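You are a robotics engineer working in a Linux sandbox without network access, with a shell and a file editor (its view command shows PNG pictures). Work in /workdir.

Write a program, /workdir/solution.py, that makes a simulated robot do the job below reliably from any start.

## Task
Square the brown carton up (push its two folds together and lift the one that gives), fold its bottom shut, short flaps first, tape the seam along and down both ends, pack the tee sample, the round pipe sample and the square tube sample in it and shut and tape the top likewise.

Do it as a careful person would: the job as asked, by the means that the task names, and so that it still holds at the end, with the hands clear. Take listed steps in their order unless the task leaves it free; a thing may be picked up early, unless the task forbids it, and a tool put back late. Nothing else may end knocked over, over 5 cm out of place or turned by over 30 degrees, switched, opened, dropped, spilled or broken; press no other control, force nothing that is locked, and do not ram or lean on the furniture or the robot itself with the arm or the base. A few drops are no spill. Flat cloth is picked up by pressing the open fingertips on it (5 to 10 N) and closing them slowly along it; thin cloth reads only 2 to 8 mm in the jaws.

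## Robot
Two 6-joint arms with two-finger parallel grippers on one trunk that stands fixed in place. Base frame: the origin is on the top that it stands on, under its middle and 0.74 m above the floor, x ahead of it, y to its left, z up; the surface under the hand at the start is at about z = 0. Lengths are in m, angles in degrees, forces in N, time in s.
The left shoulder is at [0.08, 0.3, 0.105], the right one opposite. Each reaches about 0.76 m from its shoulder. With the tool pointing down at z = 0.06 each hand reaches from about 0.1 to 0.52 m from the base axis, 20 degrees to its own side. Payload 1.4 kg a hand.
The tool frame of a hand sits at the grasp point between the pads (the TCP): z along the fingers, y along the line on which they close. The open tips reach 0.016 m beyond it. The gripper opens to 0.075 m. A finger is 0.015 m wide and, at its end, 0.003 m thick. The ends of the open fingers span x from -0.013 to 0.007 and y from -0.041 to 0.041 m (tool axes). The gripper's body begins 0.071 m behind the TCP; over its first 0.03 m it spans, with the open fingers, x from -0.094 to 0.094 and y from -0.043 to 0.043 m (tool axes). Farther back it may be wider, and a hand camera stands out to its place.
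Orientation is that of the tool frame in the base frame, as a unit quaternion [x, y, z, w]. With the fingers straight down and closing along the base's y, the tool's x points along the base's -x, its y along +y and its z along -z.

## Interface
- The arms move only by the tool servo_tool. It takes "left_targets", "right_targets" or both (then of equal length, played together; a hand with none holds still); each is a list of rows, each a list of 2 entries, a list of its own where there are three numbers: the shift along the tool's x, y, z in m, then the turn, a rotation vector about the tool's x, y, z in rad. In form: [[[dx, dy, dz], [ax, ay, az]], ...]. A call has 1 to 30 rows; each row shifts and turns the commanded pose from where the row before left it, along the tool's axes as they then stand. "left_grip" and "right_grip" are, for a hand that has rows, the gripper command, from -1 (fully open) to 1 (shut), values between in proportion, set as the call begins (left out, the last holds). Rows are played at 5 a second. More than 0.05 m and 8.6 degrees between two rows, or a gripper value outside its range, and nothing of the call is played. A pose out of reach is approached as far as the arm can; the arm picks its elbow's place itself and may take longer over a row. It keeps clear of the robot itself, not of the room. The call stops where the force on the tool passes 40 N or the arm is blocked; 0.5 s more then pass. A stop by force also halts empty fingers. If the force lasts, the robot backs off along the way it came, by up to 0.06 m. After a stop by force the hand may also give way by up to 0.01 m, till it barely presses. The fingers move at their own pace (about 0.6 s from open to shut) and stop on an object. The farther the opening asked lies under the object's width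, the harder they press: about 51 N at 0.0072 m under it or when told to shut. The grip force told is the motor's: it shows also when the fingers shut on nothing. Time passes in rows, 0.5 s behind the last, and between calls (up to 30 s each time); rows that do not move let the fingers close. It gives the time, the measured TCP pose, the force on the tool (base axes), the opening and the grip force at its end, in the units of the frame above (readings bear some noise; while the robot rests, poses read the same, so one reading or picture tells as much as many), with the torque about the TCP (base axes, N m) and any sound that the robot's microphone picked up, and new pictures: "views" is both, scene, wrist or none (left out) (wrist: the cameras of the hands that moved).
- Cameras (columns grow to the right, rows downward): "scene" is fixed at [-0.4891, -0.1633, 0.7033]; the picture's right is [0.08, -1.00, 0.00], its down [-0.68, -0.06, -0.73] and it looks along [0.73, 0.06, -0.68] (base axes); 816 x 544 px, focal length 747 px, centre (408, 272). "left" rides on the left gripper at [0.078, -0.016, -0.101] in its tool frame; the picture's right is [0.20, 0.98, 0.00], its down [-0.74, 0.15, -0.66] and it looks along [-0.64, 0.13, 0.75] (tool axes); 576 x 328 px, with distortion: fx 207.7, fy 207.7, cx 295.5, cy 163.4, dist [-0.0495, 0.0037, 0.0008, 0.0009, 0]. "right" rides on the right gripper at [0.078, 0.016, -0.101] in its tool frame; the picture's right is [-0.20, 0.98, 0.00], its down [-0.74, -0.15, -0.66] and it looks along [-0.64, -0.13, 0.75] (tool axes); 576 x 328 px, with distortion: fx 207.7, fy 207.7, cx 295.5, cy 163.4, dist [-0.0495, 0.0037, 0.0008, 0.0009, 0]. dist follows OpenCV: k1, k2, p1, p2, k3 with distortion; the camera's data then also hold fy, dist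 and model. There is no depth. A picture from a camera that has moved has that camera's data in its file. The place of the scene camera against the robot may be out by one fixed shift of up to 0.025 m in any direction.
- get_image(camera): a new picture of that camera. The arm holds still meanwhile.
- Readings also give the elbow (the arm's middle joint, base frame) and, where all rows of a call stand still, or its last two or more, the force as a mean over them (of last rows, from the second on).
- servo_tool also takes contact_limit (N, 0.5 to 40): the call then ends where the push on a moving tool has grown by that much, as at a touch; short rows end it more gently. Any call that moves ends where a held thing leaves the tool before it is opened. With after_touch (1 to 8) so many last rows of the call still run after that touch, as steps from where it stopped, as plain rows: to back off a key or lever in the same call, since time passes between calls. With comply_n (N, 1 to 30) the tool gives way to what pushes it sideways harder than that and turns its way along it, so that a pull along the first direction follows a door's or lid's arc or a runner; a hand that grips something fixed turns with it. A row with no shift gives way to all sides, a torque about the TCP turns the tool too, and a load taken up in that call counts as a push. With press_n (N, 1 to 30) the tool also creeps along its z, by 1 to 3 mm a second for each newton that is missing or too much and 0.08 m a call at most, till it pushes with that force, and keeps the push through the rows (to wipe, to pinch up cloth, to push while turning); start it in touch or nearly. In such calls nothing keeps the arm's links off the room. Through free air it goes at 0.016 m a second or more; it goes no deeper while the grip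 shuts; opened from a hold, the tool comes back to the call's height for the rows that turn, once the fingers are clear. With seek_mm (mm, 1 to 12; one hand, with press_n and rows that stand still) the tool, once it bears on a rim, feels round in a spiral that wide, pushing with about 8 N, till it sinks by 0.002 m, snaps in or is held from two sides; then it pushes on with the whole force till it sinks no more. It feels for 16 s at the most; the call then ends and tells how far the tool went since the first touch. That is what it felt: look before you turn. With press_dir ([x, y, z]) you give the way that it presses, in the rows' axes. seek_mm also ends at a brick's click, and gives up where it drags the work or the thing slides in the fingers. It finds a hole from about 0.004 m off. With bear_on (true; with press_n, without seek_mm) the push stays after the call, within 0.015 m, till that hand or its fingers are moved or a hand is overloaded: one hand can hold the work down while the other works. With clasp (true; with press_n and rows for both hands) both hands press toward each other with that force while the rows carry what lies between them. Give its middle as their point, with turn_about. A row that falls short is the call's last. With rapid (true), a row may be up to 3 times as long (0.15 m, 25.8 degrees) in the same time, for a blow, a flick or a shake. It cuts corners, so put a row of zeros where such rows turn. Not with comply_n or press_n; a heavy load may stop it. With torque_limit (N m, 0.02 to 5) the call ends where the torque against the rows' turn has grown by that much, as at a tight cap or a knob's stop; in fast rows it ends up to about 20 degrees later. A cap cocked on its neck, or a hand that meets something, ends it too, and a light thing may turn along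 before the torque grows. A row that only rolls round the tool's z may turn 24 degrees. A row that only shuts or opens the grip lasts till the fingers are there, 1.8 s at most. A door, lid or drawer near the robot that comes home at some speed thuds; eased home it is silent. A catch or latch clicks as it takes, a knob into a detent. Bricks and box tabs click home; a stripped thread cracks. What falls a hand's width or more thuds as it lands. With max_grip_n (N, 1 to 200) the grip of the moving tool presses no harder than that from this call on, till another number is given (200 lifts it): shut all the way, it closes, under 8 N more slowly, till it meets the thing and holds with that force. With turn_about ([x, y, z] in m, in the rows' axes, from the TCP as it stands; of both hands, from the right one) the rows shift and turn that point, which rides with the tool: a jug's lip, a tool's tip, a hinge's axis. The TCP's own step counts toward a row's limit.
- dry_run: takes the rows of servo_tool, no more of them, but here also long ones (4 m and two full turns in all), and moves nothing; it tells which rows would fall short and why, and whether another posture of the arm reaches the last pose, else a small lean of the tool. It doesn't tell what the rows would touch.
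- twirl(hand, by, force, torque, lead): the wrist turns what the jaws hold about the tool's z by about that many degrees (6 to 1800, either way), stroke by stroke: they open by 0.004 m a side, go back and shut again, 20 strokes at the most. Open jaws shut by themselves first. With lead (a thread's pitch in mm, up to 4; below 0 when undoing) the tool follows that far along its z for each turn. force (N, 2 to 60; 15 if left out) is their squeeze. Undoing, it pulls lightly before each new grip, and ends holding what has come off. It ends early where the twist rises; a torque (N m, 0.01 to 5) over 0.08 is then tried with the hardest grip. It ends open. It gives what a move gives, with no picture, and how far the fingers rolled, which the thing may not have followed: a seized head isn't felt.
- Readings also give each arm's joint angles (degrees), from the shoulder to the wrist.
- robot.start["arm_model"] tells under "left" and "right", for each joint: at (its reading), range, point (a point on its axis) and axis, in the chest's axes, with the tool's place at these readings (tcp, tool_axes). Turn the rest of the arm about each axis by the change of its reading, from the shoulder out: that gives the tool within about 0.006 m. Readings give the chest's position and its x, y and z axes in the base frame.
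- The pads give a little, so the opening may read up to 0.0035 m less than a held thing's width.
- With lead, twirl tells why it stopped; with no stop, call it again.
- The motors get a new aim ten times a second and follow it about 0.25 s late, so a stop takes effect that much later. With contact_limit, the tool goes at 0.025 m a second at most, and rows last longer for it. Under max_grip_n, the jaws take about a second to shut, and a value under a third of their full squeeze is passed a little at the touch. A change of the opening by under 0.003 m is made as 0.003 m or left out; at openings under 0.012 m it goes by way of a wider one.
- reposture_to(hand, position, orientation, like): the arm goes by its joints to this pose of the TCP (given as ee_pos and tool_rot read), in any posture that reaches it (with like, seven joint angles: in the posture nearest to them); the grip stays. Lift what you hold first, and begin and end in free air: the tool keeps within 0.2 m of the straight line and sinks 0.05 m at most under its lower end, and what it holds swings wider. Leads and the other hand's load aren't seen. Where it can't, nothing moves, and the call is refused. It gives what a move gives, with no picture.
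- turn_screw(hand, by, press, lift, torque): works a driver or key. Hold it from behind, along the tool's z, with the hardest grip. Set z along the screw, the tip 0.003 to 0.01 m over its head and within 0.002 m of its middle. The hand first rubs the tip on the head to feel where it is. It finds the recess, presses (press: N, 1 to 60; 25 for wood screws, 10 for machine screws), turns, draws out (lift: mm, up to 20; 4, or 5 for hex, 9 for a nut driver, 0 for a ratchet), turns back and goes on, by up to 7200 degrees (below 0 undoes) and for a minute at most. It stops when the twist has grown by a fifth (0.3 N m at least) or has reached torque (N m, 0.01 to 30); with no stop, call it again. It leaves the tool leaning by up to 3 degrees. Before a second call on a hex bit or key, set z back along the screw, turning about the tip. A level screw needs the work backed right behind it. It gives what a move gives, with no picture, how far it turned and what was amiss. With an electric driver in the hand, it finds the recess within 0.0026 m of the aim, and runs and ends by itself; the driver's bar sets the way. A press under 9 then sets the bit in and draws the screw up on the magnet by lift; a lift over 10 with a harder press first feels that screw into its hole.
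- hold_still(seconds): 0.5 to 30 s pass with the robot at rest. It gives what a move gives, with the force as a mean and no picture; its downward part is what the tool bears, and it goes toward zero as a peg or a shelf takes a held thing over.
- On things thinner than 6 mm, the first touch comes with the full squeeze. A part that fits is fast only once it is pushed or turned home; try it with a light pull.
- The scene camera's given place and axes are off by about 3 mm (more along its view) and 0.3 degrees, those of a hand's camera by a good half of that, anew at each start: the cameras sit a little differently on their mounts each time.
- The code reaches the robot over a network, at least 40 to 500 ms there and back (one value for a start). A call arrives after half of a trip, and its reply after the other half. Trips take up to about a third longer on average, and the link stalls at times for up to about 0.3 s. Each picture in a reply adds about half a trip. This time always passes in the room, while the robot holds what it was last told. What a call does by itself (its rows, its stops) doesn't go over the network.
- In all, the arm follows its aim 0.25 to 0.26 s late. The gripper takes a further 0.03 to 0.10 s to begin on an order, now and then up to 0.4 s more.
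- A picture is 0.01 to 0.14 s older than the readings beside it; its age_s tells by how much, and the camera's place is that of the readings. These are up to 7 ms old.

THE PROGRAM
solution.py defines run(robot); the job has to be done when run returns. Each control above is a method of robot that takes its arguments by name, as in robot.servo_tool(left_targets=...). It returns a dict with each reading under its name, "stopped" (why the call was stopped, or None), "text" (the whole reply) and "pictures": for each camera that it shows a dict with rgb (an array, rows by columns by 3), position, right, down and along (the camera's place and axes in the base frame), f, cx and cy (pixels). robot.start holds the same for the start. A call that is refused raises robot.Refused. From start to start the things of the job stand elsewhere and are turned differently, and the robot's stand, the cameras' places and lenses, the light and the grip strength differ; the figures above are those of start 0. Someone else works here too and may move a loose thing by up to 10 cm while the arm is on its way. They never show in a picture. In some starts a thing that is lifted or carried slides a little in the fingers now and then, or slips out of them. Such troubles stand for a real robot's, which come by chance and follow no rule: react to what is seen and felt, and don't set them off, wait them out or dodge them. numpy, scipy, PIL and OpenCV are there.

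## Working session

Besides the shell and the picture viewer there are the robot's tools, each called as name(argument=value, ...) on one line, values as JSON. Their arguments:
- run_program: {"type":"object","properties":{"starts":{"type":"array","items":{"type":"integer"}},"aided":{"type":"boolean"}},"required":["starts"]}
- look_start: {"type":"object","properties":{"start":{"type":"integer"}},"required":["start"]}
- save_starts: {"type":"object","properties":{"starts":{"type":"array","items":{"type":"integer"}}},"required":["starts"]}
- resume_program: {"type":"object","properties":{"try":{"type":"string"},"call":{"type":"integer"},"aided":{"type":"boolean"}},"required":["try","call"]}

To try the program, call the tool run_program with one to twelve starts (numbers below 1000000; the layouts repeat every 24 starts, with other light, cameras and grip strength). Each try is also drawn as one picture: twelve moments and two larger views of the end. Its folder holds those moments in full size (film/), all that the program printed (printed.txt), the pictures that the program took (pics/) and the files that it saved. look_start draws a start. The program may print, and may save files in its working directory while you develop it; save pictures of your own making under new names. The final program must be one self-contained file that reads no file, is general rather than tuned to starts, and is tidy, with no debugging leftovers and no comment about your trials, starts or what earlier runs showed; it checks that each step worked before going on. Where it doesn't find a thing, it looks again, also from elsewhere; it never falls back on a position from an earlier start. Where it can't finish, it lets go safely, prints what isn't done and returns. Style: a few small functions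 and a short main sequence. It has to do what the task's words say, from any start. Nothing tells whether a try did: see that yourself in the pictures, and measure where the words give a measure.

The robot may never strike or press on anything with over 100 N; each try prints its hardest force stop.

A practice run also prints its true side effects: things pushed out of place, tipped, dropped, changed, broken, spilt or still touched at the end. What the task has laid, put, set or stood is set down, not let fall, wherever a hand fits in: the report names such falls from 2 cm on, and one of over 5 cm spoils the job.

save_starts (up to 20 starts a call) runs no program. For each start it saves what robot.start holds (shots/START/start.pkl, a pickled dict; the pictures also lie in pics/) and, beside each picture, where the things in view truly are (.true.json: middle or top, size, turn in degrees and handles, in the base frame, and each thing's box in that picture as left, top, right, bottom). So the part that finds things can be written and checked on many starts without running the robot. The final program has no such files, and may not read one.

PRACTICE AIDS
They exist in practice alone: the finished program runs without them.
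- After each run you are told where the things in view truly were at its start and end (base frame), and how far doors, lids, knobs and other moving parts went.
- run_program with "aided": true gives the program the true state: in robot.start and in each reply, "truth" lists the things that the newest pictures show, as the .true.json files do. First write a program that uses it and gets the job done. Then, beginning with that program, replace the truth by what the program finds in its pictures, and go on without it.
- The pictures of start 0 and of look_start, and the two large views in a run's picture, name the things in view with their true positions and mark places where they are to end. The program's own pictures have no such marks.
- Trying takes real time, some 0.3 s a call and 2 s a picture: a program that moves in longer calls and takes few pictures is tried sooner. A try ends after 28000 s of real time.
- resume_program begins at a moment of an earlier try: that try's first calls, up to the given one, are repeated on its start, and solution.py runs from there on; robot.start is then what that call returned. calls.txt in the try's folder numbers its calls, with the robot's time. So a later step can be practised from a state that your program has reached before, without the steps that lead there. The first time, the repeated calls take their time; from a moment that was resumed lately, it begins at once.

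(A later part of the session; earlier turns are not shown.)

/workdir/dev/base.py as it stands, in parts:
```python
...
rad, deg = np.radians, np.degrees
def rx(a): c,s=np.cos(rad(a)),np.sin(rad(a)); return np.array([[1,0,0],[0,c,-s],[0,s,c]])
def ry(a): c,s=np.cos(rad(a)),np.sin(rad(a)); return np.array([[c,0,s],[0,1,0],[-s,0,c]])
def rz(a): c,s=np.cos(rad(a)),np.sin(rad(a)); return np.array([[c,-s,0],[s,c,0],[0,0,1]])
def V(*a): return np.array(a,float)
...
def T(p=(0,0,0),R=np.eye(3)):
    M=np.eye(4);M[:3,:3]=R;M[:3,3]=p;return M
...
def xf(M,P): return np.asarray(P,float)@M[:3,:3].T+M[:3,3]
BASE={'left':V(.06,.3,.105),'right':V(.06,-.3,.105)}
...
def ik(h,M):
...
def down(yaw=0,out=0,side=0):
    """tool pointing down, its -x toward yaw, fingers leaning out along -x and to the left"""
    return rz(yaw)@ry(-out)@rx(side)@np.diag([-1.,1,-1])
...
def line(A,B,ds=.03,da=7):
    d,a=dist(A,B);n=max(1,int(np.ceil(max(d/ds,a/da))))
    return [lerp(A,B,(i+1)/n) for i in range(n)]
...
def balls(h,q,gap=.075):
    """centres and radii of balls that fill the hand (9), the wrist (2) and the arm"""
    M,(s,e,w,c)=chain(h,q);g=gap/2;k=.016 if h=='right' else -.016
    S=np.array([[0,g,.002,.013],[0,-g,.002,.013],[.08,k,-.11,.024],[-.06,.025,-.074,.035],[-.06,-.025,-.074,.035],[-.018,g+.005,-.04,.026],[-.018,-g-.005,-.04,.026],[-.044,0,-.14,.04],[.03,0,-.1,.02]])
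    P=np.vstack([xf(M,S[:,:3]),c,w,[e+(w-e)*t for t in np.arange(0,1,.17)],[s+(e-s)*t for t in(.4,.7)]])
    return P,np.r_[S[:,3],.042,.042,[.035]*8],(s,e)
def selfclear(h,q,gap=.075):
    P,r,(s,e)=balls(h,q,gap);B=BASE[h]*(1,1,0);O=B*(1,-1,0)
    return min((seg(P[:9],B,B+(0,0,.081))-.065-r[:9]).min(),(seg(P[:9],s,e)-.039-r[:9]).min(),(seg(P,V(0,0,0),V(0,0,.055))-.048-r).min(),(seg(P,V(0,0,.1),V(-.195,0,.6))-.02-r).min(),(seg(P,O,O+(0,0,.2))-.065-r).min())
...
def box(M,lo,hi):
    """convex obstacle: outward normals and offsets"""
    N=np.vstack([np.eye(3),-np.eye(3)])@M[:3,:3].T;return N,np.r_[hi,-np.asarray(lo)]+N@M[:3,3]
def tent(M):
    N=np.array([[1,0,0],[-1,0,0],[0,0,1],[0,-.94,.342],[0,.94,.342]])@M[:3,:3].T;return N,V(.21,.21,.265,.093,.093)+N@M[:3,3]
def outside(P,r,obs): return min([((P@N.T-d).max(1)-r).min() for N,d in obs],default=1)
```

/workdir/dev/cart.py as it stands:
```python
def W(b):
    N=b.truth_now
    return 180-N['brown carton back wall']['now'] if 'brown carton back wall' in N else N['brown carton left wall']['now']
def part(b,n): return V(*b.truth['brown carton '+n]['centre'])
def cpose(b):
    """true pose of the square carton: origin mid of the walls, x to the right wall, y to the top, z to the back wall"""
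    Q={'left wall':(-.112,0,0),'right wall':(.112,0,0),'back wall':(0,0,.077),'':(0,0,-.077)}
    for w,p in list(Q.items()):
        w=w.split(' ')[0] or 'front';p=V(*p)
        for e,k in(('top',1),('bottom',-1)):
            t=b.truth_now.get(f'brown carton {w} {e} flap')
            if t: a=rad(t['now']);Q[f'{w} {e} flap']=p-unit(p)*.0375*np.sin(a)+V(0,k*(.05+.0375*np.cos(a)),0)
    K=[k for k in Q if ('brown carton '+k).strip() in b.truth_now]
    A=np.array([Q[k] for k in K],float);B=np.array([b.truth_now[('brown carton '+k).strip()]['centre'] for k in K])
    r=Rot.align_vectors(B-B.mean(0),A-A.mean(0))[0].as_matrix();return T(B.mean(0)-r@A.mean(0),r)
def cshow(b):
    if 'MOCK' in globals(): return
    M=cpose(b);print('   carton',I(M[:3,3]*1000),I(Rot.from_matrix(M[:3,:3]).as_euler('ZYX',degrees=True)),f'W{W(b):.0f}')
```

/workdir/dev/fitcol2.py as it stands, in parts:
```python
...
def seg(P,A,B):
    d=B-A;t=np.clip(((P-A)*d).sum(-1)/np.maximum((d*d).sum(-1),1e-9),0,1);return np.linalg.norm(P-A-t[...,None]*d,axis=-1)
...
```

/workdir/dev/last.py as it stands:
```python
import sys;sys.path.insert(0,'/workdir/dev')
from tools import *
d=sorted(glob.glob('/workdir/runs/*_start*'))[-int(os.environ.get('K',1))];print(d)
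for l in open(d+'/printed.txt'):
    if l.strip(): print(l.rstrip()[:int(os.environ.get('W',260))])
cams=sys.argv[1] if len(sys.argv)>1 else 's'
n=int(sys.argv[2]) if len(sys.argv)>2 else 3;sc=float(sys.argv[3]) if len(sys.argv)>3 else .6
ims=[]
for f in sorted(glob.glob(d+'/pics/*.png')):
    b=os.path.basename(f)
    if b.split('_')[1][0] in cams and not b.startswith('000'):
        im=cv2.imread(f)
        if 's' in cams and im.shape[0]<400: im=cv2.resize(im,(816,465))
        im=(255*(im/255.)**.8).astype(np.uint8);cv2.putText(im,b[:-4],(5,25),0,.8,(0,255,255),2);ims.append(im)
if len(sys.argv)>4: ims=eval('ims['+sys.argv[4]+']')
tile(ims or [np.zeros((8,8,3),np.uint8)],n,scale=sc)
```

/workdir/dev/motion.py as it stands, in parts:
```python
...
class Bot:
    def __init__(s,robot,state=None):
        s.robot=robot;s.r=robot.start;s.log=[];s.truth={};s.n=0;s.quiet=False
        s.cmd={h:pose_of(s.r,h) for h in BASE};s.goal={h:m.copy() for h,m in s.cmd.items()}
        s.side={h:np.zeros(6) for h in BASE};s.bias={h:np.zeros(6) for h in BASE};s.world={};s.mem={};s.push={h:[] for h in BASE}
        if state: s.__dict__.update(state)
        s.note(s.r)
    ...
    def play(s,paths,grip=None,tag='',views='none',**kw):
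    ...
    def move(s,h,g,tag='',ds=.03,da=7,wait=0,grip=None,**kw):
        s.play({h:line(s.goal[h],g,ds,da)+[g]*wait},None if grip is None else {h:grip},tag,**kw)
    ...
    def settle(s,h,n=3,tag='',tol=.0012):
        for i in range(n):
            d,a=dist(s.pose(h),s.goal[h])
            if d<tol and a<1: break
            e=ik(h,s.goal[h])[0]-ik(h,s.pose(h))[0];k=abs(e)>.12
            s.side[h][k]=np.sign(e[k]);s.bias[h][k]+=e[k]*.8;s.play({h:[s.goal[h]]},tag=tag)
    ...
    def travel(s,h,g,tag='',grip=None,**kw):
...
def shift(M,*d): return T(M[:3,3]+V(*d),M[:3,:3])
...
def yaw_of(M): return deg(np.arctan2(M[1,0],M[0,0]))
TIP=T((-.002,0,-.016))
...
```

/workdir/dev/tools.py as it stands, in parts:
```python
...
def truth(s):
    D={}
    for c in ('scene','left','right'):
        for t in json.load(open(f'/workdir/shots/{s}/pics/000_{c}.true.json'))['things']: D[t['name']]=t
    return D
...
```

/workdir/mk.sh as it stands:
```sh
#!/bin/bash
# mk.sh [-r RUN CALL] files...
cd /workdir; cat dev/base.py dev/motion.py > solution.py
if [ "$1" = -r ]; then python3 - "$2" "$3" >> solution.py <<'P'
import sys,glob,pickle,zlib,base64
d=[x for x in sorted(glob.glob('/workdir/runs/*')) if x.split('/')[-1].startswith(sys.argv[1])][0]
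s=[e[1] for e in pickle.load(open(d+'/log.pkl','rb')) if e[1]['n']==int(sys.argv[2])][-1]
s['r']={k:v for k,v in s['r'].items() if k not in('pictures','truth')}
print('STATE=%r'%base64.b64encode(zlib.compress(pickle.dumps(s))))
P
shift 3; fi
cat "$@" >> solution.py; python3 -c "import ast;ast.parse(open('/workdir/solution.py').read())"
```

```bash
cd /workdir && cat > dev/p15.py <<'P'
P0=V(0,0,.016)
def fold(th): return V(.11+.15*np.cos(rad(th)),0,.004+.15*np.sin(rad(th)))
def job(b):
    t=b.truth['brown carton'];C=T((*t['centre'][:2],0),rz(t['yaw']));u=C[:3,0]
    b.move(R,b.goal[R],'hold',wait=28);b.move(R,b.goal[R],'hold',wait=28)
    b.push[R]=[];g=b.goal[R]
    for th in(130,115,100,85): b.move(R,shift(g,*(C[:3,:3]@(fold(th)-fold(145)+V(.003,0,.003)))),f'back{th}',ds=.01)
    b.move(R,shift(b.goal[R],*(u*.03+V(0,0,.02))),'wait',wait=5,views='scene');cshow(b)
    M=cpose(b) if 'MOCK' not in globals() else C;C=T(M[:3,3]*(1,1,0),rz(yaw_of(M)))
    O=lambda h,t:{L:ry(-36)@down(90,-20),R:ry(32)@down(90,10+32*t)}[h];sg={L:-1,R:1}
    at=lambda h,C,y,z,d=0,t=0:C@T((sg[h]*(.116+d),y,z),O(h,t))@TIP
    y,z=-.035,.06
    b.world['carton']=box(C,(-.114,-.126,0),(.114,.126,.158))
    for h in(R,L): b.travel(h,at(h,C,y,z,.025),'pre')
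    b.play({h:line(b.goal[h],at(h,C,y,z),.006) for h in sg},tag='in')
    def go(Cs,ts,tag,**kw):
        for h in sg: b.push[h]=[(-sg[h]*Cs[-1][:3,0]*5,P0)]
        b.play({h:[at(h,c,y,z,0,t) for c,t in zip(Cs,ts)] for h in sg},tag=tag,**kw);cshow(b)
    go([C]*4,[0]*4,'clasp');G=T((.29,-.19,0),rz(-60))
    P=line(C,G,.01,3);go(P,np.linspace(0,1,len(P)),'slide',views='scene')
    for i in range(5): go(line(shift(G,0,0,.025*i),shift(G,0,0,.025*(i+1)),.008),[1]*9,'lift',views='scene' if i in(1,4) else 'none')
P
./mk.sh -r 026 84 dev/cart.py dev/p15.py && python3 dev/mock.py 12
```

```text
END call 101
```

resume_program(try="026_start12", call=84, aided=true)

```text
start 12: the program ran to its end; ended at 182 s after 17 calls; force stops 0; side effects: none; picture: runs/031_start12/film.png
truly, at the start (base frame, m): tee sample middle [0.763, -0.298, 0.018], turned 95.0 degrees; brown carton inside top [0.145, -0.155, 0.079], turned -72.0 degrees; round pipe sample middle [0.749, -0.124, 0.019], turned 77.0 degrees; square tube sample middle [0.68, -0.454, 0.015], turned -110.0 degrees; brown carton back top flap middle [0.318, -0.257, 0.011], turned to 0.0 degrees (shut 90.0, open 0.0); brown carton back wall middle [0.233, -0.284, 0.011], turned to 178.0 degrees (shut 90.0, open 0.0); red tape gun middle [0.471, -0.48, 0.029], turned 50.0 degrees; leaflet middle [0.466, 0.017, 0.133], turned -43.0 degrees; brown carton front top flap middle [0.273, -0.114, 0.002], turned to 0.0 degrees (shut 90.0, open 0.0); brown carton back bottom flap middle [0.149, -0.311, 0.011], turned to 0.0 degrees (shut 90.0, open 0.0); brown carton left top flap middle [0.258, -0.082, 0.008], turned to 0.0 degrees (shut 90.0, open 0.0); brown carton left wall middle [0.177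, -0.108, 0.008], turned to 2.0 degrees (shut 90.0, open 0.0); brown carton front bottom flap middle [0.103, -0.168, 0.002], turned to 0.0 degrees (shut 90.0, open 0.0); brown carton left bottom flap middle [0.096, -0.133, 0.008], turned to 0.0 degrees (shut 90.0, open 0.0)
truly, at the end (base frame, m): brown carton middle [0.268, -0.156, 0.002], turned -71.0 degrees; tee sample middle [0.763, -0.298, 0.018], turned 95.0 degrees; round pipe sample middle [0.749, -0.124, 0.019], turned 77.0 degrees; square tube sample middle [0.68, -0.454, 0.015], turned -110.0 degrees; brown carton back wall middle [0.277, -0.183, 0.153], turned to 101.0 degrees (shut 90.0, open 0.0); brown carton back bottom flap middle [0.193, -0.212, 0.153], turned to -0.6 degrees (shut 90.0, open 0.0); brown carton right wall middle [0.309, -0.275, 0.077], turned to 79.0 degrees (shut 90.0, open 0.0); brown carton left wall middle [0.236, -0.063, 0.078], turned to 79.0 degrees (shut 90.0, open 0.0); brown carton left bottom flap middle [0.156, -0.092, 0.078], turned to 1.0 degrees (shut 90.0, open 0.0); brown carton right bottom flap middle [0.229, -0.302, 0.077], turned to 1.2 degrees (shut 90.0, open 0.0); brown carton back top flap middle [0.361, -0.153, 0.153], turned to 0.0 degrees (shut 90.0, open 0.0); brown carton right top flap middle [0.389, -0.247, 0.077], turned to -0.0 degrees (shut 90.0, open 0.0); brown carton left top flap middle [0.316, -0.036, 0.078], turned to 1.3 degrees (shut 90.0, open 0.0); brown carton front bottom flap middle [0.184, -0.185, 0.002], turned to 0.0 degrees (shut 90.0, open 0.0); brown carton front top flap middle [0.352, -0.126, 0.002], turned to 1.0 degrees (shut 90.0, open 0.0); leaflet middle [0.475, 0.018, 0.133], turned -45.0 degrees
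truly, parts that move: brown carton back top flap turns from 90 (shut) to 0 (open) degrees: 0 at the start, 0 to 0 on the way, 0 at the end; brown carton back wall turns from 90 (shut) to 0 (open) degrees: 178 at the start, 45 to 178 on the way, 101 at the end; brown carton front top flap turns from 90 (shut) to 0 (open) degrees: 0 at the start, 0 to 1 on the way, 1 at the end; brown carton back bottom flap turns from 90 (shut) to 0 (open) degrees: 0 at the start, -0.7 to 0 on the way, -0.6 at the end; brown carton left top flap turns from 90 (shut) to 0 (open) degrees: 0 at the start, 0 to 7.2 on the way, 1.3 at the end; brown carton left wall turns from 90 (shut) to 0 (open) degrees: 2 at the start, 2 to 135 on the way, 79 at the end; brown carton front bottom flap turns from 90 (shut) to 0 (open) degrees: 0 at the start, 0 to 0.1 on the way, 0 at the end; brown carton left bottom flap turns from 90 (shut) to 0 (open) degrees: 0 at the start, 0 to 3.1 on the way, 1 at the end
```

```bash
cd /workdir && python3 dev/last.py s 2 .75
```

```text
/workdir/runs/031_start12
#85 hold t144 |r p(208,-103,96) e(2,-6,3) a(-1,-1,0) F(2,-1,5) g0 W135.0 B3/-0/0/-1 T2/-0/?/0 C(216,-84,2)y-69t0
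#86 hold t150 |r p(208,-103,95) e(2,-6,3) a(-1,-1,0) F(2,-2,5) g0 W135.0 B3/-0/0/-1 T2/-0/?/0 C(216,-84,2)y-70t0
#87 back130 t152 |r p(218,-127,127) e(2,-3,3) a(-1,-1,0) F(-2,1,-4) g0 W118.2 B1/-0/0/-1 T1/-0/?/0 C(214,-82,2)y-69t0
#88 back115 t153 |r p(227,-156,147) e(-1,-1,2) a(0,0,0) F(-1,1,-3) g0 W103.6 B1/-0/0/-1 T1/-0/?/0 C(214,-82,2)y-69t0
#89 back100 t155 |r p(239,-190,159) e(-2,-1,2) a(0,0,0) F(2,6,3) g0 W92.7 B1/-0/0/-1 T1/-0/?/0 C(214,-82,2)y-69t0
#90 back85 t156 |r p(253,-227,161) e(-2,0,2) a(0,0,0) F(2,4,5) g0 W92.5 B1/-0/0/-1 T1/-0/?/0 C(214,-82,2)y-69t0
#91 wait t158 |r p(264,-256,181) e(-2,-1,3) a(0,-1,0) F(0,1,-3) g0 W92.5 B1/-0/0/-1 T1/-0/?/0 C(214,-82,2)y-69t0
   carton (213,-79,79) (-69,-1,0) W92
#92 pre t162 |r p(231,-232,73) e(-1,-1,-1) a(0,0,0) F(1,1,2) g0 W92.5 B1/-0/0/-1 T1/-0/?/0 C(214,-82,2)y-69t0
#93 pre t168 |l p(134,48,74) e(-1,-3,3) a(-1,1,0) F(-4,1,-3) g0 W92.5 B1/-0/0/-1 T1/-0/?/0 C(214,-82,2)y-69t0
#94 in t170 |l p(142,28,72) e(-1,0,0) a(0,0,0) F(-3,5,-2) g0 |r p(224,-208,71) e(0,0,-3) a(0,0,0) F(5,-4,2) g0 W92.5 B1/-0/0/-1 T1/-0/?/0 C(214,-82,2)y-69t0
#95 clasp t171 |l p(150,22,77) e(7,-6,5) a(-2,-1,1) F(-4,8,-2) g0 |r p(220,-204,72) e(-3,4,-1) a(1,1,0) F(4,-5,1) g0 W89.6 B1/-0/0/-1 T1/-0/?/0 C(214,-81,2)y-70t0
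   carton (214,-81,79) (-70,0,0) W90
#96 slide t175 |l p(208,-96,77) e(4,1,6) a(-1,-1,1) F(-5,12,-1) g0 |r p(306,-318,68) e(-7,1,-3) a(-1,3,0) F(-1,1,0) g0 W81.7 B1/1/0/-1 T1/?/?/0 C(279,-184,2)y-66t0
   carton (284,-194,77) (-67,3,-1) W82
#97 lift t176 |l p(210,-96,87) e(6,0,-10) a(1,0,1) F(-2,5,-6) g0 |r p(308,-318,90) e(-5,0,-6) a(0,2,0) F(2,-2,-4) g0 W78.8 B1/1/0/-1 T1/?/?/0 C(279,-186,16)y-66t5
   carton (287,-195,91) (-67,0,-4) W79
#98 lift t177 |l p(211,-96,111) e(7,0,-11) a(1,0,2) F(-1,6,-5) g0 |r p(308,-318,115) e(-5,1,-6) a(0,2,0) F(3,-2,-4) g0 W78.0 B1/1/0/-1 T1/?/?/0 C(271,-189,37)y-66t14
   carton (291,-194,110) (-68,0,-14) W78
#99 lift t179 |l p(217,-105,147) e(13,-9,0) a(-1,-2,2) F(0,2,-4) g0 |r p(301,-310,143) e(-12,8,-3) a(3,4,0) F(1,-1,-5) g0 W60.3 B1/1/0/-1 T1/?/?/0 C(277,-179,39)y-68t19
   carton (283,-195,112) (-69,-10,-2) W60
#100 lift t180 |l p(220,-110,175) e(17,-14,4) a(-3,-3,2) F(1,1,-4) g0 |r p(299,-308,170) e(-14,11,-1) a(3,4,0) F(0,0,-4) g0 W56.8 B1/1/0/-1 T1/?/?/0 C(276,-177,45)y-68t23
   carton (281,-193,118) (-70,-13,-2) W57
#101 lift t182 |l p(222,-112,202) e(18,-16,5) a(-3,-3,2) F(0,1,-4) g0 |r p(302,-307,200) e(-11,12,3) a(3,3,0) F(-3,3,-4) g0 W79.0 B1/1/0/-1 T1/-0/?/0 C(268,-156,2)y-71t0
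   carton (273,-170,77) (-71,3,0) W79
END call 101
```

View /workdir/viz/a.png

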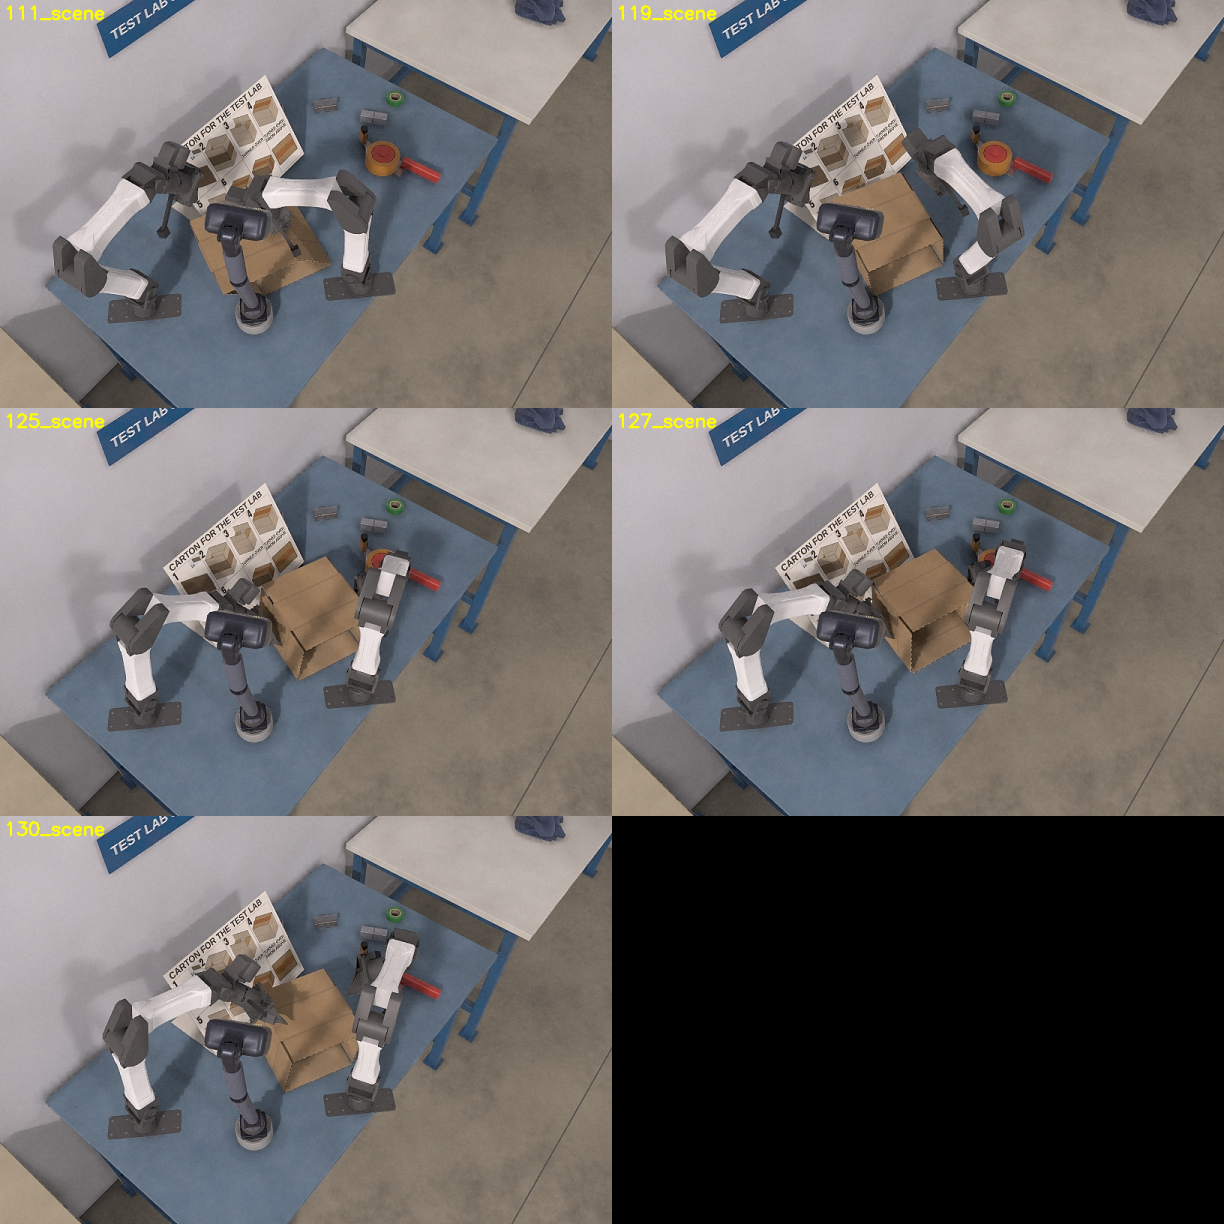

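```bash
cd /workdir && cat > dev/t.py <<'P'
import sys;sys.path.insert(0,'/workdir/dev')
from tools import *
exec(open('/workdir/dev/motion.py').read())
import itertools
def lift(a): # height of the centre while the tube turns by a
    return max(.126*abs(np.sin(rad(a)))+.079*abs(np.cos(rad(a))),0)
leaf=tent(T((.404,.041,0),rz(-44)))
def room(h,M,gap):
    q,m=ik(h,M)
    if m<0: return m/300,'j'
    P,r,_=balls(h,q,gap)
    return min((m/400,'j'),(selfclear(h,q,gap),'s'),(outside(P,r,[leaf]),'l'),((P[:,2]-r).min(),'t'))
for G in (T((.27,-.19,0),rz(-55)),T((.27,-.19,0),rz(-62)),T((.29,-.21,0),rz(-55)),T((.29,-.21,0),rz(-62)),T((.31,-.24,0),rz(-58))):
    print(G[:2,3],yaw_of(G));res=[]
    for phi,tau in itertools.product(range(0,360,15),range(-45,46,15)):
        if abs(np.sin(rad(phi)))<.6: continue
        K=T((-.114,0,0),rx(phi)@ry(90+tau))@TIP
        s=[room(L,G@T((0,0,lift(a)),rx(-a))@K,.075) for a in(0,20,45,70,90)]
        res.append((min(s),phi,tau,[f'{a*1000:.0f}{k}' for a,k in s]))
    res.sort(reverse=True)
    for r in res[:4]: print('  ',r[1:])
P
python3 dev/t.py
```

```text
[ 0.27 -0.19] -55.0
   (45, 45, ['28s', '59s', '87s', '83l', '48l'])
   (60, 45, ['23s', '50s', '78s', '90l', '73l'])
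   (45, 30, ['22s', '50s', '65s', '70s', '47l'])
   (75, 45, ['21s', '42s', '70s', '84s', '88s'])
[ 0.27 -0.19] -62.0
   (60, 45, ['29s', '72s', '104s', '87l', '66l'])
   (45, 30, ['32s', '78s', '90s', '67l', '28l'])
   (45, 45, ['47t', '80s', '90l', '76l', '28l'])
   (45, 15, ['13t', '48t', '75s', '55l', '24l'])
[ 0.29 -0.21] -55.0
   (45, 45, ['47t', '75s', '99l', '77l', '48l'])
   (45, 30, ['40t', '67s', '81s', '74l', '49l'])
   (60, 45, ['39t', '67s', '97s', '94l', '70l'])
   (75, 45, ['26t', '57s', '83s', '96l', '87l'])
[ 0.29 -0.21] -62.0
   (60, 45, ['39t', '87s', '99l', '86l', '65l'])
   (60, 30, ['33s', '76s', '101l', '79l', '58l'])
   (45, 30, ['40t', '82t', '88l', '65l', '29l'])
   (45, 45, ['47t', '95s', '96l', '71l', '28l'])
[ 0.31 -0.24] -58.00000000000001
   (45, 45, ['47t', '83s', '95l', '73l', '47l'])
   (45, 30, ['40t', '82t', '92l', '72l', '48l'])
   (60, 45, ['39t', '64s', '101l', '86l', '68l'])
   (60, 30, ['38t', '80t', '105l', '84l', '67l'])
```

```bash
cd /workdir && cat > dev/p16.py <<'P'
P0=V(0,0,.016)
def job(b):
    M=cpose(b);C=T(M[:3,3]*(1,1,0)+(0,0,.079),rz(yaw_of(M)));cshow(b)
    K=lambda d=0:T((-.114-d,0,0),rx(55)@ry(120))@TIP
    def both(C,t,d=0): return {L:C@K(d),R:T(xf(C,(.116+d,0,0)),rz(yaw_of(C))@ry(32)@down(90,10+32*t))@TIP}
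    b.world['carton']=box(C,(-.114,-.126,-.079),(.114,.126,.079))
    b.travel(R,both(C,0,.025)[R],'pre');b.travel(L,both(C,0,.025)[L],'pre',grip=-.8)
    for h in(L,R): b.settle(h)
    b.play({h:line(b.goal[h],g,.006) for h,g in both(C,0).items()},tag='in',views='both')
    def go(Cs,ts,tag,**kw):
        u=Cs[-1][:3,0];b.push={L:[(u*6,P0)],R:[(-u*6,P0)]}
        b.play({h:[both(c,t)[h] for c,t in zip(Cs,ts)] for h in(L,R)},tag=tag,**kw);cshow(b)
    go([C]*4,[0]*4,'clasp');G=T((.29,-.21,.079),rz(-62))
    go(line(C,shift(C,0,0,.015),.005),[0]*9,'lift')
    P=line(shift(C,0,0,.015),shift(G,0,0,.015),.01,3);go(P,np.linspace(0,1,len(P)),'carry',views='scene')
    at=lambda a,d:G@T((0,0,.126*np.sin(rad(a))+.079*np.cos(rad(a))-.079+d),rx(-a))
    for a in(0,30,60): go([at(k,.015) for k in range(a+5,a+31,5)],[1]*9,f'turn{a+30}',views='scene')
    go(line(at(90,.015),at(90,-.002),.004)+[at(90,-.002)]*2,[1]*9,'down')
    b.push={L:[],R:[]};b.play({h:[b.goal[h]]*2+line(b.goal[h],g,.006) for h,g in both(at(90,0),1,.03).items()},tag='out',views='scene');cshow(b)
P
./mk.sh -r 031 91 dev/cart.py dev/p16.py && python3 dev/mock.py 12
```

```text
Traceback (most recent call last):
  File "<string>", line 214, in run
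  File "<string>", line 259, in job
  File "<string>", line 253, in cpose
  File "scipy/spatial/transform/_rotation.pyx", line 3510, in scipy.spatial.transform._rotation.Rotation.align_vectors
ValueError: Expected input `a` to have shape (3,) or (N, 3), got (0,)
END call 91<string>:253: RuntimeWarning: Mean of empty slice.
numpy/_core/_methods.py:144: RuntimeWarning: invalid value encountered in scalar divide
  ret = ret.dtype.type(ret / rcount)
```

```bash
cd /workdir && sed -i 's/        if state: s.__dict__.update(state)$/        if state: s.__dict__.update(state);s.r=robot.start/' dev/motion.py && ./mk.sh -r 031 91 dev/cart.py dev/p16.py && python3 dev/mock.py 12
```

```text
END call 108
```

resume_program(try="031_start12", call=91, aided=true)

```text
start 12: the program ran to its end; ended at 169 s after 2 calls; force stops 0; side effects: none; picture: runs/032_start12/film.png
truly, at the start (base frame, m): tee sample middle [0.763, -0.298, 0.018], turned 95.0 degrees; brown carton inside top [0.145, -0.155, 0.079], turned -72.0 degrees; round pipe sample middle [0.749, -0.124, 0.019], turned 77.0 degrees; square tube sample middle [0.68, -0.454, 0.015], turned -110.0 degrees; brown carton back top flap middle [0.318, -0.257, 0.011], turned to 0.0 degrees (shut 90.0, open 0.0); brown carton back wall middle [0.233, -0.284, 0.011], turned to 178.0 degrees (shut 90.0, open 0.0); red tape gun middle [0.471, -0.48, 0.029], turned 50.0 degrees; leaflet middle [0.466, 0.017, 0.133], turned -43.0 degrees; brown carton front top flap middle [0.273, -0.114, 0.002], turned to 0.0 degrees (shut 90.0, open 0.0); brown carton back bottom flap middle [0.149, -0.311, 0.011], turned to 0.0 degrees (shut 90.0, open 0.0); brown carton left top flap middle [0.258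, -0.082, 0.008], turned to 0.0 degrees (shut 90.0, open 0.0); brown carton left wall middle [0.177, -0.108, 0.008], turned to 2.0 degrees (shut 90.0, open 0.0); brown carton front bottom flap middle [0.103, -0.168, 0.002], turned to 0.0 degrees (shut 90.0, open 0.0); brown carton left bottom flap middle [0.096, -0.133, 0.008], turned to 0.0 degrees (shut 90.0, open 0.0)
truly, at the end (base frame, m): brown carton middle [0.214, -0.082, 0.002], turned -69.0 degrees; tee sample middle [0.763, -0.298, 0.018], turned 95.0 degrees; round pipe sample middle [0.749, -0.124, 0.019], turned 77.0 degrees; square tube sample middle [0.68, -0.454, 0.015], turned -110.0 degrees; brown carton right wall middle [0.252, -0.184, 0.079], turned to 92.5 degrees (shut 90.0, open 0.0); brown carton left wall middle [0.174, 0.026, 0.079], turned to 92.5 degrees (shut 90.0, open 0.0); brown carton left top flap middle [0.254, 0.055, 0.079], turned to 1.4 degrees (shut 90.0, open 0.0); brown carton right bottom flap middle [0.173, -0.213, 0.079], turned to -0.0 degrees (shut 90.0, open 0.0); brown carton right top flap middle [0.332, -0.154, 0.079], turned to -0.0 degrees (shut 90.0, open 0.0); brown carton left bottom flap middle [0.094, -0.005, 0.079], turned to 1.1 degrees (shut 90.0, open 0.0); brown carton back wall middle [0.212, -0.076, 0.155], turned to 87.5 degrees (shut 90.0, open 0.0); brown carton back bottom flap middle [0.129, -0.107, 0.156], turned to -0.7 degrees (shut 90.0, open 0.0); brown carton back top flap middle [0.295, -0.044, 0.155], turned to 0.0 degrees (shut 90.0, open 0.0); brown carton front bottom flap middle [0.131, -0.113, 0.002], turned to 0.1 degrees (shut 90.0, open 0.0); brown carton front top flap middle [0.297, -0.051, 0.002], turned to 0.1 degrees (shut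 90.0, open 0.0); leaflet middle [0.475, 0.018, 0.133], turned -45.0 degrees
truly, parts that move: brown carton back top flap turns from 90 (shut) to 0 (open) degrees: 0 at the start, 0 to 0 on the way, 0 at the end; brown carton back wall turns from 90 (shut) to 0 (open) degrees: 178 at the start, 45 to 178 on the way, 87.5 at the end; brown carton front top flap turns from 90 (shut) to 0 (open) degrees: 0 at the start, 0 to 0.1 on the way, 0.1 at the end; brown carton back bottom flap turns from 90 (shut) to 0 (open) degrees: 0 at the start, -0.7 to 0 on the way, -0.7 at the end; brown carton left top flap turns from 90 (shut) to 0 (open) degrees: 0 at the start, 0 to 1.5 on the way, 1.4 at the end; brown carton left wall turns from 90 (shut) to 0 (open) degrees: 2 at the start, 2 to 135 on the way, 92.5 at the end; brown carton front bottom flap turns from 90 (shut) to 0 (open) degrees: 0 at the start, 0 to 0.1 on the way, 0.1 at the end; brown carton left bottom flap turns from 90 (shut) to 0 (open) degrees: 0 at the start, 0 to 3.1 on the way, 1.1 at the end
```

```bash
cd /workdir && python3 dev/last.py s 3 .6
```

```text
/workdir/runs/032_start12
   carton (213,-79,79) (-69,-1,0) W92
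#92 pre t162 |r p(264,-220,92) e(-1,-1,-1) a(-1,0,0) F(1,2,2) g0 W92.5 B1/-0/0/-1 T1/-0/0/0 C(214,-82,2)y-69t0
   >> ["left hand out of reach, approached as far as the arm can: row 30 (row 30: the arm would meet the robot's body; short by 0.004 m and 2.0 degrees)"]
ABORT stop pre
END call 93
```

View /workdir/viz/a.png

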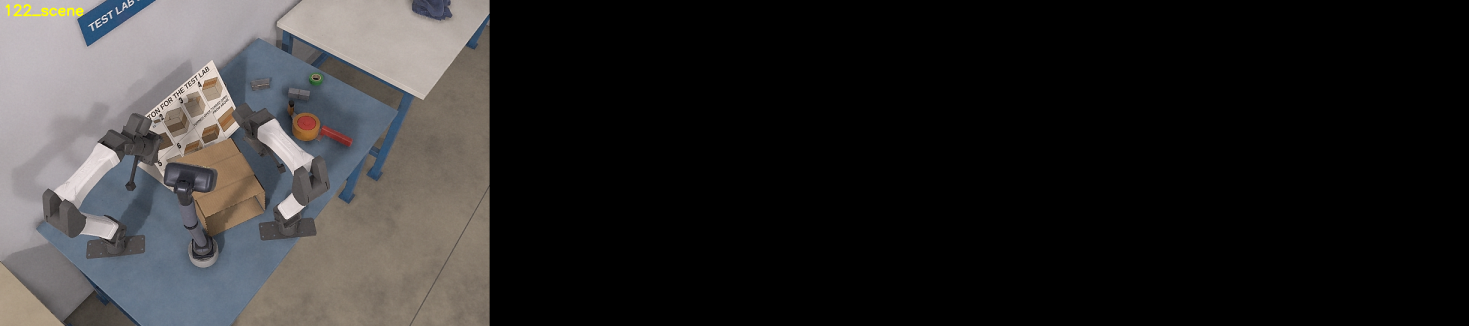

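```bash
cd /workdir && cat > dev/t.py <<'P'
import sys;sys.path.insert(0,'/workdir/dev')
from tools import *
exec(open('/workdir/dev/motion.py').read())
lg=pickle.load(open('runs/032_start12/log.pkl','rb'));s=lg[-1][1]
for k in('cmd','goal'):
    q=ik(L,s[k][L])[0];print(k,q.round(0),selfclear(L,q),s[k][L][:3,3])
q=ik(L,s['cmd'][L])[0];P,r,(a,e)=balls(L,q);print(P.round(3));print(a,e)
B=BASE[L]*(1,1,0);print((seg(P,B,B+(0,0,.081))-.065-r).round(3));print((seg(P,a,e)-.039-r).round(3));print((seg(P,V(0,0,.1),V(-.195,0,.6))-.02-r).round(3))
print(s['r']['text'])
P
python3 dev/t.py; cat dev/fitcol2.py | head -50
```

```text
cmd [-106.  -27.  168.  -18.  -56.   30.] 0.01820935747297782 [0.1494 0.0607 0.0784]
goal [-105.  -28.  167.  -17.  -57.   31.] 0.0212772418281425 [0.1523 0.0605 0.0846]
[[0.171 0.067 0.108]
 [0.13  0.052 0.047]
 [0.106 0.189 0.058]
 [0.084 0.073 0.151]
 [0.056 0.063 0.11 ]
 [0.137 0.083 0.134]
 [0.09  0.067 0.065]
 [0.033 0.124 0.142]
 [0.097 0.15  0.093]
 [0.016 0.142 0.15 ]
 [0.033 0.202 0.189]
 [0.087 0.397 0.34 ]
 [0.078 0.364 0.314]
 [0.069 0.331 0.288]
 [0.059 0.298 0.263]
 [0.05  0.265 0.237]
 [0.041 0.232 0.212]
 [0.068 0.327 0.199]
 [0.077 0.362 0.269]]
[0.0546 0.2807 0.105 ] [0.0873 0.3975 0.3395]
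[0.182 0.18  0.031 0.139 0.138 0.145 0.144 0.083 0.07  0.071 0.041 0.178 0.142 0.11  0.082 0.061 0.049 0.021 0.099]
[ 0.192  0.196  0.052  0.141  0.143  0.151  0.156  0.083  0.079  0.07   0.03  -0.074 -0.055 -0.036 -0.017  0.001  0.02  -0.074 -0.074]
[0.151 0.117 0.177 0.066 0.03  0.118 0.072 0.073 0.138 0.084 0.15  0.377 0.339 0.302 0.264 0.227 0.19  0.287 0.331]
time: 169.1
left_ee_pos: [0.1566, 0.0658, 0.0861]
left_tool_rot: [0.634, 0.494, 0.104, 0.585]
left_wrist_force: [0.5, -0.9, 4.0]
left_moment: [0.15, -0.14, 0.1]
left_finger_gap: 0.0675
left_gripper_force: 0.0
left_joint angles: [105.1, -27.6, 0.0, 165.9, -14.2, 148.5, -32.2]
left_elbow: [0.0871, 0.399, 0.339]
left hand out of reach, approached as far as the arm can: row 30 (row 30: the arm would meet the robot's body; short by 0.004 m and 2.0 degrees)
right_ee_pos: [0.2629, -0.2195, 0.0918]
right_tool_rot: [-0.149, 0.947, 0.283, 0.034]
right_wrist_force: [0.2, 1.7, 2.5]
right_moment: [-0.12, -0.08, -0.05]
right_finger_gap: 0.0
right_gripper_force: 38.9
right_joint angles: [0.3, -3.5, 0.0, 120.3, 64.4, 56.9, -17.9]
right_elbow: [0.0641, -0.3001, 0.3688]
left joints allow a turn about the tool's z of: [70.0, 0.0]
chest position: [0.0001, 0.0001, 0.105]
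chest axes: [[1.0, 0.0, 0.0], [0.0, 1.0, 0.0], [0.0, 0.0, 1.0]]
from tools import *
from scipy.optimize import minimize
Ms,J,Y,H,Q=pickle.load(open('col.pkl','rb'))
def seg(P,A,B):
    d=B-A;t=np.clip(((P-A)*d).sum(-1)/np.maximum((d*d).sum(-1),1e-9),0,1);return np.linalg.norm(P-A-t[...,None]*d,axis=-1)
x0=np.array([[0,.036,0,.012],[0,-.036,0,.012],[.085,.016,-.108,.025],[-.06,.03,-.07,.035],[-.06,-.03,-.07,.035],[-.02,.045,-.04,.025],[-.02,-.045,-.04,.025],[-.044,0,-.14,.04],[.03,0,-.1,.02]])
n=x0.size
def parts(x,i):
    S=x[:n].reshape(-1,4);P=np.einsum('nij,kj->nki',Ms[i,:3,:3],S[:,:3])+Ms[i,None,:3,3];r=S[:,3]
    rb,ru,hb,rp,hp,rl,sl,r6,r4,rf=x[n:]
    d1=seg(P,V(.06,-.3,0),V(.06,-.3,hb))-rb-r;d2=seg(P,J[i,0][:,None],J[i,1][:,None])-ru-r
    A=np.concatenate([P,J[i,3][:,None],J[i,2][:,None]]+[(J[i,1]+(J[i,2]-J[i,1])*t)[:,None] for t in np.arange(0,1,.125)],1);ra=np.r_[r,r6,r4,[rf]*8]
    d3=seg(A,V(0,0,0),V(0,0,hp))-rp-ra;d4=seg(A,V(0,0,.1),V(-sl*5,0,.6))-rl-ra;d5=seg(A,V(.06,.3,0),V(.06,.3,.2))-rb-ra
    return np.stack([d.min(1) for d in(d1,d2,d3,d4,d5)],1)
clear=lambda x,i=slice(None):parts(x,i).min(1)
x=np.r_[x0.ravel(),.055,.035,.08,.055,.06,.025,.04,.04,.04,.035];c=clear(x)
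far=Y&(c>.04);print(far.sum());
for i in np.where(far)[0][:40]: print(H[i],Q[i].round(),Ms[i,:3,3].round(2),c[i].round(3))
i=np.where(c<.04)[0];s=np.where(Y[i],-1,1)
f=lambda z:np.logaddexp(0,-s*clear(z,i)/.002).clip(0,6).sum()+20000*((z-x)**2).sum()
z=minimize(f,x,method='L-BFGS-B').x;print(z[:n].reshape(-1,4).round(3),z[n:].round(3));c=clear(z,i)
print('bad with c>0',np.sort(c[s<0])[-22:].round(3),'ok with c<0',np.sort(c[s>0])[:22].round(3))
print(np.bincount(parts(z,i)[s<0].argmin(1)))
```

```bash
cd /workdir && cat > dev/p16.py <<'P'
P0=V(0,0,.016)
def cnow(b,G,z):
    if 'MOCK' in globals(): return G
    M=cpose(b);cshow(b);return T(M[:3,3]*(1,1,0)+(0,0,z),rz(yaw_of(M)))
def job(b):
    C=cnow(b,T((.213,-.079,.079),rz(-69)),.079);G=T((.29,-.21,.079),rz(-62))
    O=lambda h,t:{L:ry(-36)@down(90,-20),R:ry(32)@down(90,10+32*t)}[h];sg={L:-1,R:1}
    at=lambda h,C,t,d=0:C@T((sg[h]*(.116+d),0,-.04),O(h,t))@TIP
    b.world['carton']=box(C,(-.114,-.126,-.079),(.114,.126,.079))
    for h in(R,L): b.travel(h,at(h,C,0,.025),'pre')
    b.play({h:line(b.goal[h],at(h,C,0),.006) for h in sg},tag='in')
    def go(f,Cs,ts,F,tag,**kw):
        u=Cs[-1][:3,0];b.push={L:[(u*F,P0)],R:[(-u*F,P0)]}
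        b.play({h:[f(h,c,t) for c,t in zip(Cs,ts)] for h in(L,R)},tag=tag,**kw);cshow(b)
    go(at,[C]*4,[0]*4,4,'clasp');P=line(C,G,.01,3);go(at,P,np.linspace(0,1,len(P)),4,'slide')
    b.push={L:[],R:[]};b.play({h:[b.goal[h]]*2+line(b.goal[h],at(h,G,1,.03),.006) for h in sg},tag='out',views='scene')
    C=cnow(b,G,.079);b.world['carton']=box(C,(-.114,-.126,-.079),(.114,.126,.079))
    def both(h,C,t,d=0): return C@T((-.114-d,0,0),rx(55)@ry(120))@TIP if h==L else T(xf(C,(.116+d,0,0)),rz(yaw_of(C))@O(R,1))@TIP
    b.move(R,both(R,C,1,.025),'pre');b.travel(L,both(L,C,0,.025),'pre',grip=-.8)
    for h in(L,R): b.settle(h)
    b.play({h:line(b.goal[h],both(h,C,1),.006) for h in sg},tag='in',views='both')
    go(both,[C]*4,[0]*4,6,'clasp')
    go(both,line(C,shift(G,0,0,.015),.005,2),[0]*30,6,'lift')
    at=lambda a,d:G@T((0,0,.126*np.sin(rad(a))+.079*np.cos(rad(a))-.079+d),rx(-a))
    for a in(0,30,60): go(both,[at(k,.015) for k in range(a+5,a+31,5)],[1]*9,6,f'turn{a+30}',views='scene')
    go(both,line(at(90,.015),at(90,-.002),.004)+[at(90,-.002)]*2,[1]*9,6,'down')
    b.push={L:[],R:[]};b.play({h:[b.goal[h]]*2+line(b.goal[h],both(h,at(90,0),1,.03),.006) for h in sg},tag='out',views='scene');cshow(b)
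P
./mk.sh -r 031 91 dev/cart.py dev/p16.py && python3 dev/mock.py 12
```

```text
END call 114
```

resume_program(try="031_start12", call=91, aided=true)

```text
start 12: the program ran to its end; ended at 206 s after 23 calls; force stops 0; side effects: none; picture: runs/033_start12/film.png
truly, at the start (base frame, m): tee sample middle [0.763, -0.298, 0.018], turned 95.0 degrees; brown carton inside top [0.145, -0.155, 0.079], turned -72.0 degrees; round pipe sample middle [0.749, -0.124, 0.019], turned 77.0 degrees; square tube sample middle [0.68, -0.454, 0.015], turned -110.0 degrees; brown carton back top flap middle [0.318, -0.257, 0.011], turned to 0.0 degrees (shut 90.0, open 0.0); brown carton back wall middle [0.233, -0.284, 0.011], turned to 178.0 degrees (shut 90.0, open 0.0); red tape gun middle [0.471, -0.48, 0.029], turned 50.0 degrees; leaflet middle [0.466, 0.017, 0.133], turned -43.0 degrees; brown carton front top flap middle [0.273, -0.114, 0.002], turned to 0.0 degrees (shut 90.0, open 0.0); brown carton back bottom flap middle [0.149, -0.311, 0.011], turned to 0.0 degrees (shut 90.0, open 0.0); brown carton left top flap middle [0.258, -0.082, 0.008], turned to 0.0 degrees (shut 90.0, open 0.0); brown carton left wall middle [0.177, -0.108, 0.008], turned to 2.0 degrees (shut 90.0, open 0.0); brown carton front bottom flap middle [0.103, -0.168, 0.002], turned to 0.0 degrees (shut 90.0, open 0.0); brown carton left bottom flap middle [0.096, -0.133, 0.008], turned to 0.0 degrees (shut 90.0, open 0.0)
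truly, at the end (base frame, m): brown carton middle [0.293, -0.173, 0.002], turned -71.0 degrees; tee sample middle [0.763, -0.298, 0.018], turned 95.0 degrees; round pipe sample middle [0.749, -0.124, 0.019], turned 77.0 degrees; square tube sample middle [0.68, -0.454, 0.015], turned -110.0 degrees; brown carton left wall middle [0.263, -0.086, 0.076], turned to 74.2 degrees (shut 90.0, open 0.0); brown carton right wall middle [0.335, -0.298, 0.075], turned to 74.2 degrees (shut 90.0, open 0.0); brown carton left bottom flap middle [0.183, -0.114, 0.076], turned to 1.0 degrees (shut 90.0, open 0.0); brown carton right top flap middle [0.415, -0.271, 0.075], turned to -0.0 degrees (shut 90.0, open 0.0); brown carton right bottom flap middle [0.254, -0.325, 0.075], turned to -0.0 degrees (shut 90.0, open 0.0); brown carton left top flap middle [0.344, -0.059, 0.076], turned to 0.3 degrees (shut 90.0, open 0.0); brown carton back wall middle [0.305, -0.211, 0.15], turned to 105.8 degrees (shut 90.0, open 0.0); brown carton back top flap middle [0.39, -0.183, 0.15], turned to 0.0 degrees (shut 90.0, open 0.0); brown carton back bottom flap middle [0.221, -0.24, 0.15], turned to -0.7 degrees (shut 90.0, open 0.0); brown carton front bottom flap middle [0.208, -0.201, 0.002], turned to 0.1 degrees (shut 90.0, open 0.0); red tape gun middle [0.471, -0.48, 0.029], turned 50.0 degrees; brown carton front top flap middle [0.377, -0.144, 0.003], turned to 1.1 degrees (shut 90.0, open 0.0)
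truly, parts that move: brown carton back top flap turns from 90 (shut) to 0 (open) degrees: 0 at the start, 0 to 0 on the way, 0 at the end; brown carton back wall turns from 90 (shut) to 0 (open) degrees: 178 at the start, 87.5 to 178 on the way, 105.8 at the end; brown carton front top flap turns from 90 (shut) to 0 (open) degrees: 0 at the start, 0 to 1.3 on the way, 1.1 at the end; brown carton back bottom flap turns from 90 (shut) to 0 (open) degrees: 0 at the start, -0.7 to 0 on the way, -0.7 at the end; brown carton left top flap turns from 90 (shut) to 0 (open) degrees: 0 at the start, 0 to 1.4 on the way, 0.3 at the end; brown carton left wall turns from 90 (shut) to 0 (open) degrees: 2 at the start, 2 to 92.5 on the way, 74.2 at the end; brown carton front bottom flap turns from 90 (shut) to 0 (open) degrees: 0 at the start, 0 to 0.1 on the way, 0.1 at the end; brown carton left bottom flap turns from 90 (shut) to 0 (open) degrees: 0 at the start, 0 to 1.1 on the way, 1 at the end
```

```bash
cd /workdir && python3 dev/last.py s 3 .6 1:
```

```text
/workdir/runs/033_start12
   carton (213,-79,79) (-69,-1,0) W92
#92 pre t162 |r p(263,-220,50) e(-2,-1,-3) a(-1,1,-1) F(5,-2,0) g0 W92.5 B1/-0/0/-1 T1/-0/0/0 C(214,-82,2)y-69t0
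#93 pre t166 |l p(166,66,48) e(-2,3,-3) a(2,1,1) F(0,-2,3) g0 W92.5 B1/-0/0/-1 T1/-0/0/0 C(214,-82,2)y-69t0
#94 in t168 |l p(176,40,52) e(-1,-1,1) a(0,0,0) F(-4,4,-2) g0 |r p(255,-196,49) e(-1,-1,-3) a(0,1,0) F(6,-2,0) g0 W92.5 B1/-0/0/-1 T1/-0/0/0 C(214,-82,2)y-69t0
#95 clasp t169 |l p(182,35,56) e(6,-6,5) a(-1,-1,1) F(-5,7,-1) g0 |r p(252,-192,51) e(-4,4,-2) a(1,1,0) F(7,-5,0) g0 W87.7 B1/-0/0/-1 T1/-0/0/0 C(213,-79,2)y-70t0
   carton (214,-82,79) (-70,1,0) W88
#96 slide t173 |l p(243,-97,57) e(5,-1,6) a(-1,-1,1) F(-6,11,1) g0 |r p(333,-323,48) e(-6,0,-2) a(-1,2,0) F(-2,2,1) g0 W83.0 B1/-0/0/-1 T1/-0/0/0 C(280,-204,2)y-68t0
   carton (284,-213,78) (-68,2,0) W83
#97 out t175 |l p(225,-70,44) e(1,1,-6) a(1,0,0) F(4,-7,-1) g0 |r p(352,-349,50) e(-2,0,0) a(-1,0,0) F(-4,7,-1) g0 W83.1 B1/-0/0/? T1/-0/0/0 C(282,-205,2)y-68t0
   carton (285,-213,78) (-68,2,0) W83
#98 pre t176 |r p(332,-355,88) e(0,-1,-2) a(-1,0,0) F(3,-2,1) g0 W83.1 B1/-0/0/-1 T1/-0/0/0 C(282,-205,2)y-68t0
#100 pre t187 |l p(227,-69,83) e(6,6,-1) a(1,0,2) F(0,6,0) g68 W83.1 B1/-0/0/-1 T1/-0/0/0 C(282,-205,2)y-68t0
#107 in t193 |l p(231,-94,82) e(1,4,-3) a(1,0,1) F(-1,8,1) g68 |r p(326,-333,88) e(4,-2,-2) a(0,-1,0) F(3,-6,1) g0 W86.4 B1/-0/0/-1 T1/-0/0/0 C(284,-208,2)y-67t0
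#108 clasp t195 |l p(231,-96,83) e(1,2,-2) a(1,0,0) F(-5,13,1) g68 |r p(325,-331,87) e(2,-1,-3) a(0,0,0) F(4,-12,0) g0 W87.0 B1/-0/0/-1 T1/-0/0/0 C(285,-208,2)y-67t0
   carton (286,-212,79) (-67,1,0) W87
#109 lift t196 |l p(223,-103,99) e(-1,-1,-1) a(0,0,-1) F(-2,13,0) g68 |r p(343,-325,105) e(3,-2,0) a(0,-1,0) F(-1,-1,-2) g0 W83.7 B1/-0/0/-1 T1/-0/0/0 C(294,-209,11)y-63t5
   carton (295,-211,88) (-63,-3,0) W84
#110 turn30 t198 |l p(227,-110,156) e(1,-10,1) a(-2,-1,0) F(-3,2,-4) g68 |r p(337,-316,157) e(-3,7,0) a(2,1,1) F(1,-6,-2) g0 W64.9 B1/-0/0/-1 T1/-0/0/0 C(283,-201,37)y-61t19
   carton (287,-208,113) (-61,-11,0) W65
#111 turn60 t200 |l p(243,-109,178) e(12,-11,5) a(-2,-2,2) F(0,-4,0) g68 |r p(326,-307,175) e(-13,16,0) a(5,4,1) F(0,-2,-4) g0 W56.5 B1/-0/0/-1 T1/-0/0/0 C(275,-188,46)y-63t24
   carton (280,-199,121) (-63,-13,0) W56
#112 turn90 t202 |l p(256,-102,164) e(20,-7,15) a(-3,-4,4) F(-1,0,4) g68 |r p(325,-306,153) e(-15,17,1) a(5,5,1) F(4,-8,2) g0 W54.4 B1/-0/0/-1 T0/-0/1/0 C(285,-169,38)y-74t18
   carton (293,-189,111) (-74,-7,-2) W54
#113 down t204 |l p(253,-100,152) e(18,-4,20) a(-3,-2,3) F(-3,6,8) g68 |r p(333,-310,137) e(-7,13,2) a(3,1,1) F(2,-8,4) g0 W59.5 B1/-0/0/-1 T0/-0/1/0 C(288,-172,29)y-73t14
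   carton (296,-192,103) (-73,-4,-2) W60
#114 out t206 |l p(225,-71,130) e(4,-2,-4) a(1,1,1) F(3,-7,0) g68 |r p(356,-346,140) e(2,3,2) a(1,-1,0) F(-4,7,-3) g0 W74.2 B1/-0/0/-1 T0/-0/1/0 C(293,-173,2)y-71t0
   carton (299,-192,76) (-71,5,0) W74
END call 114
```

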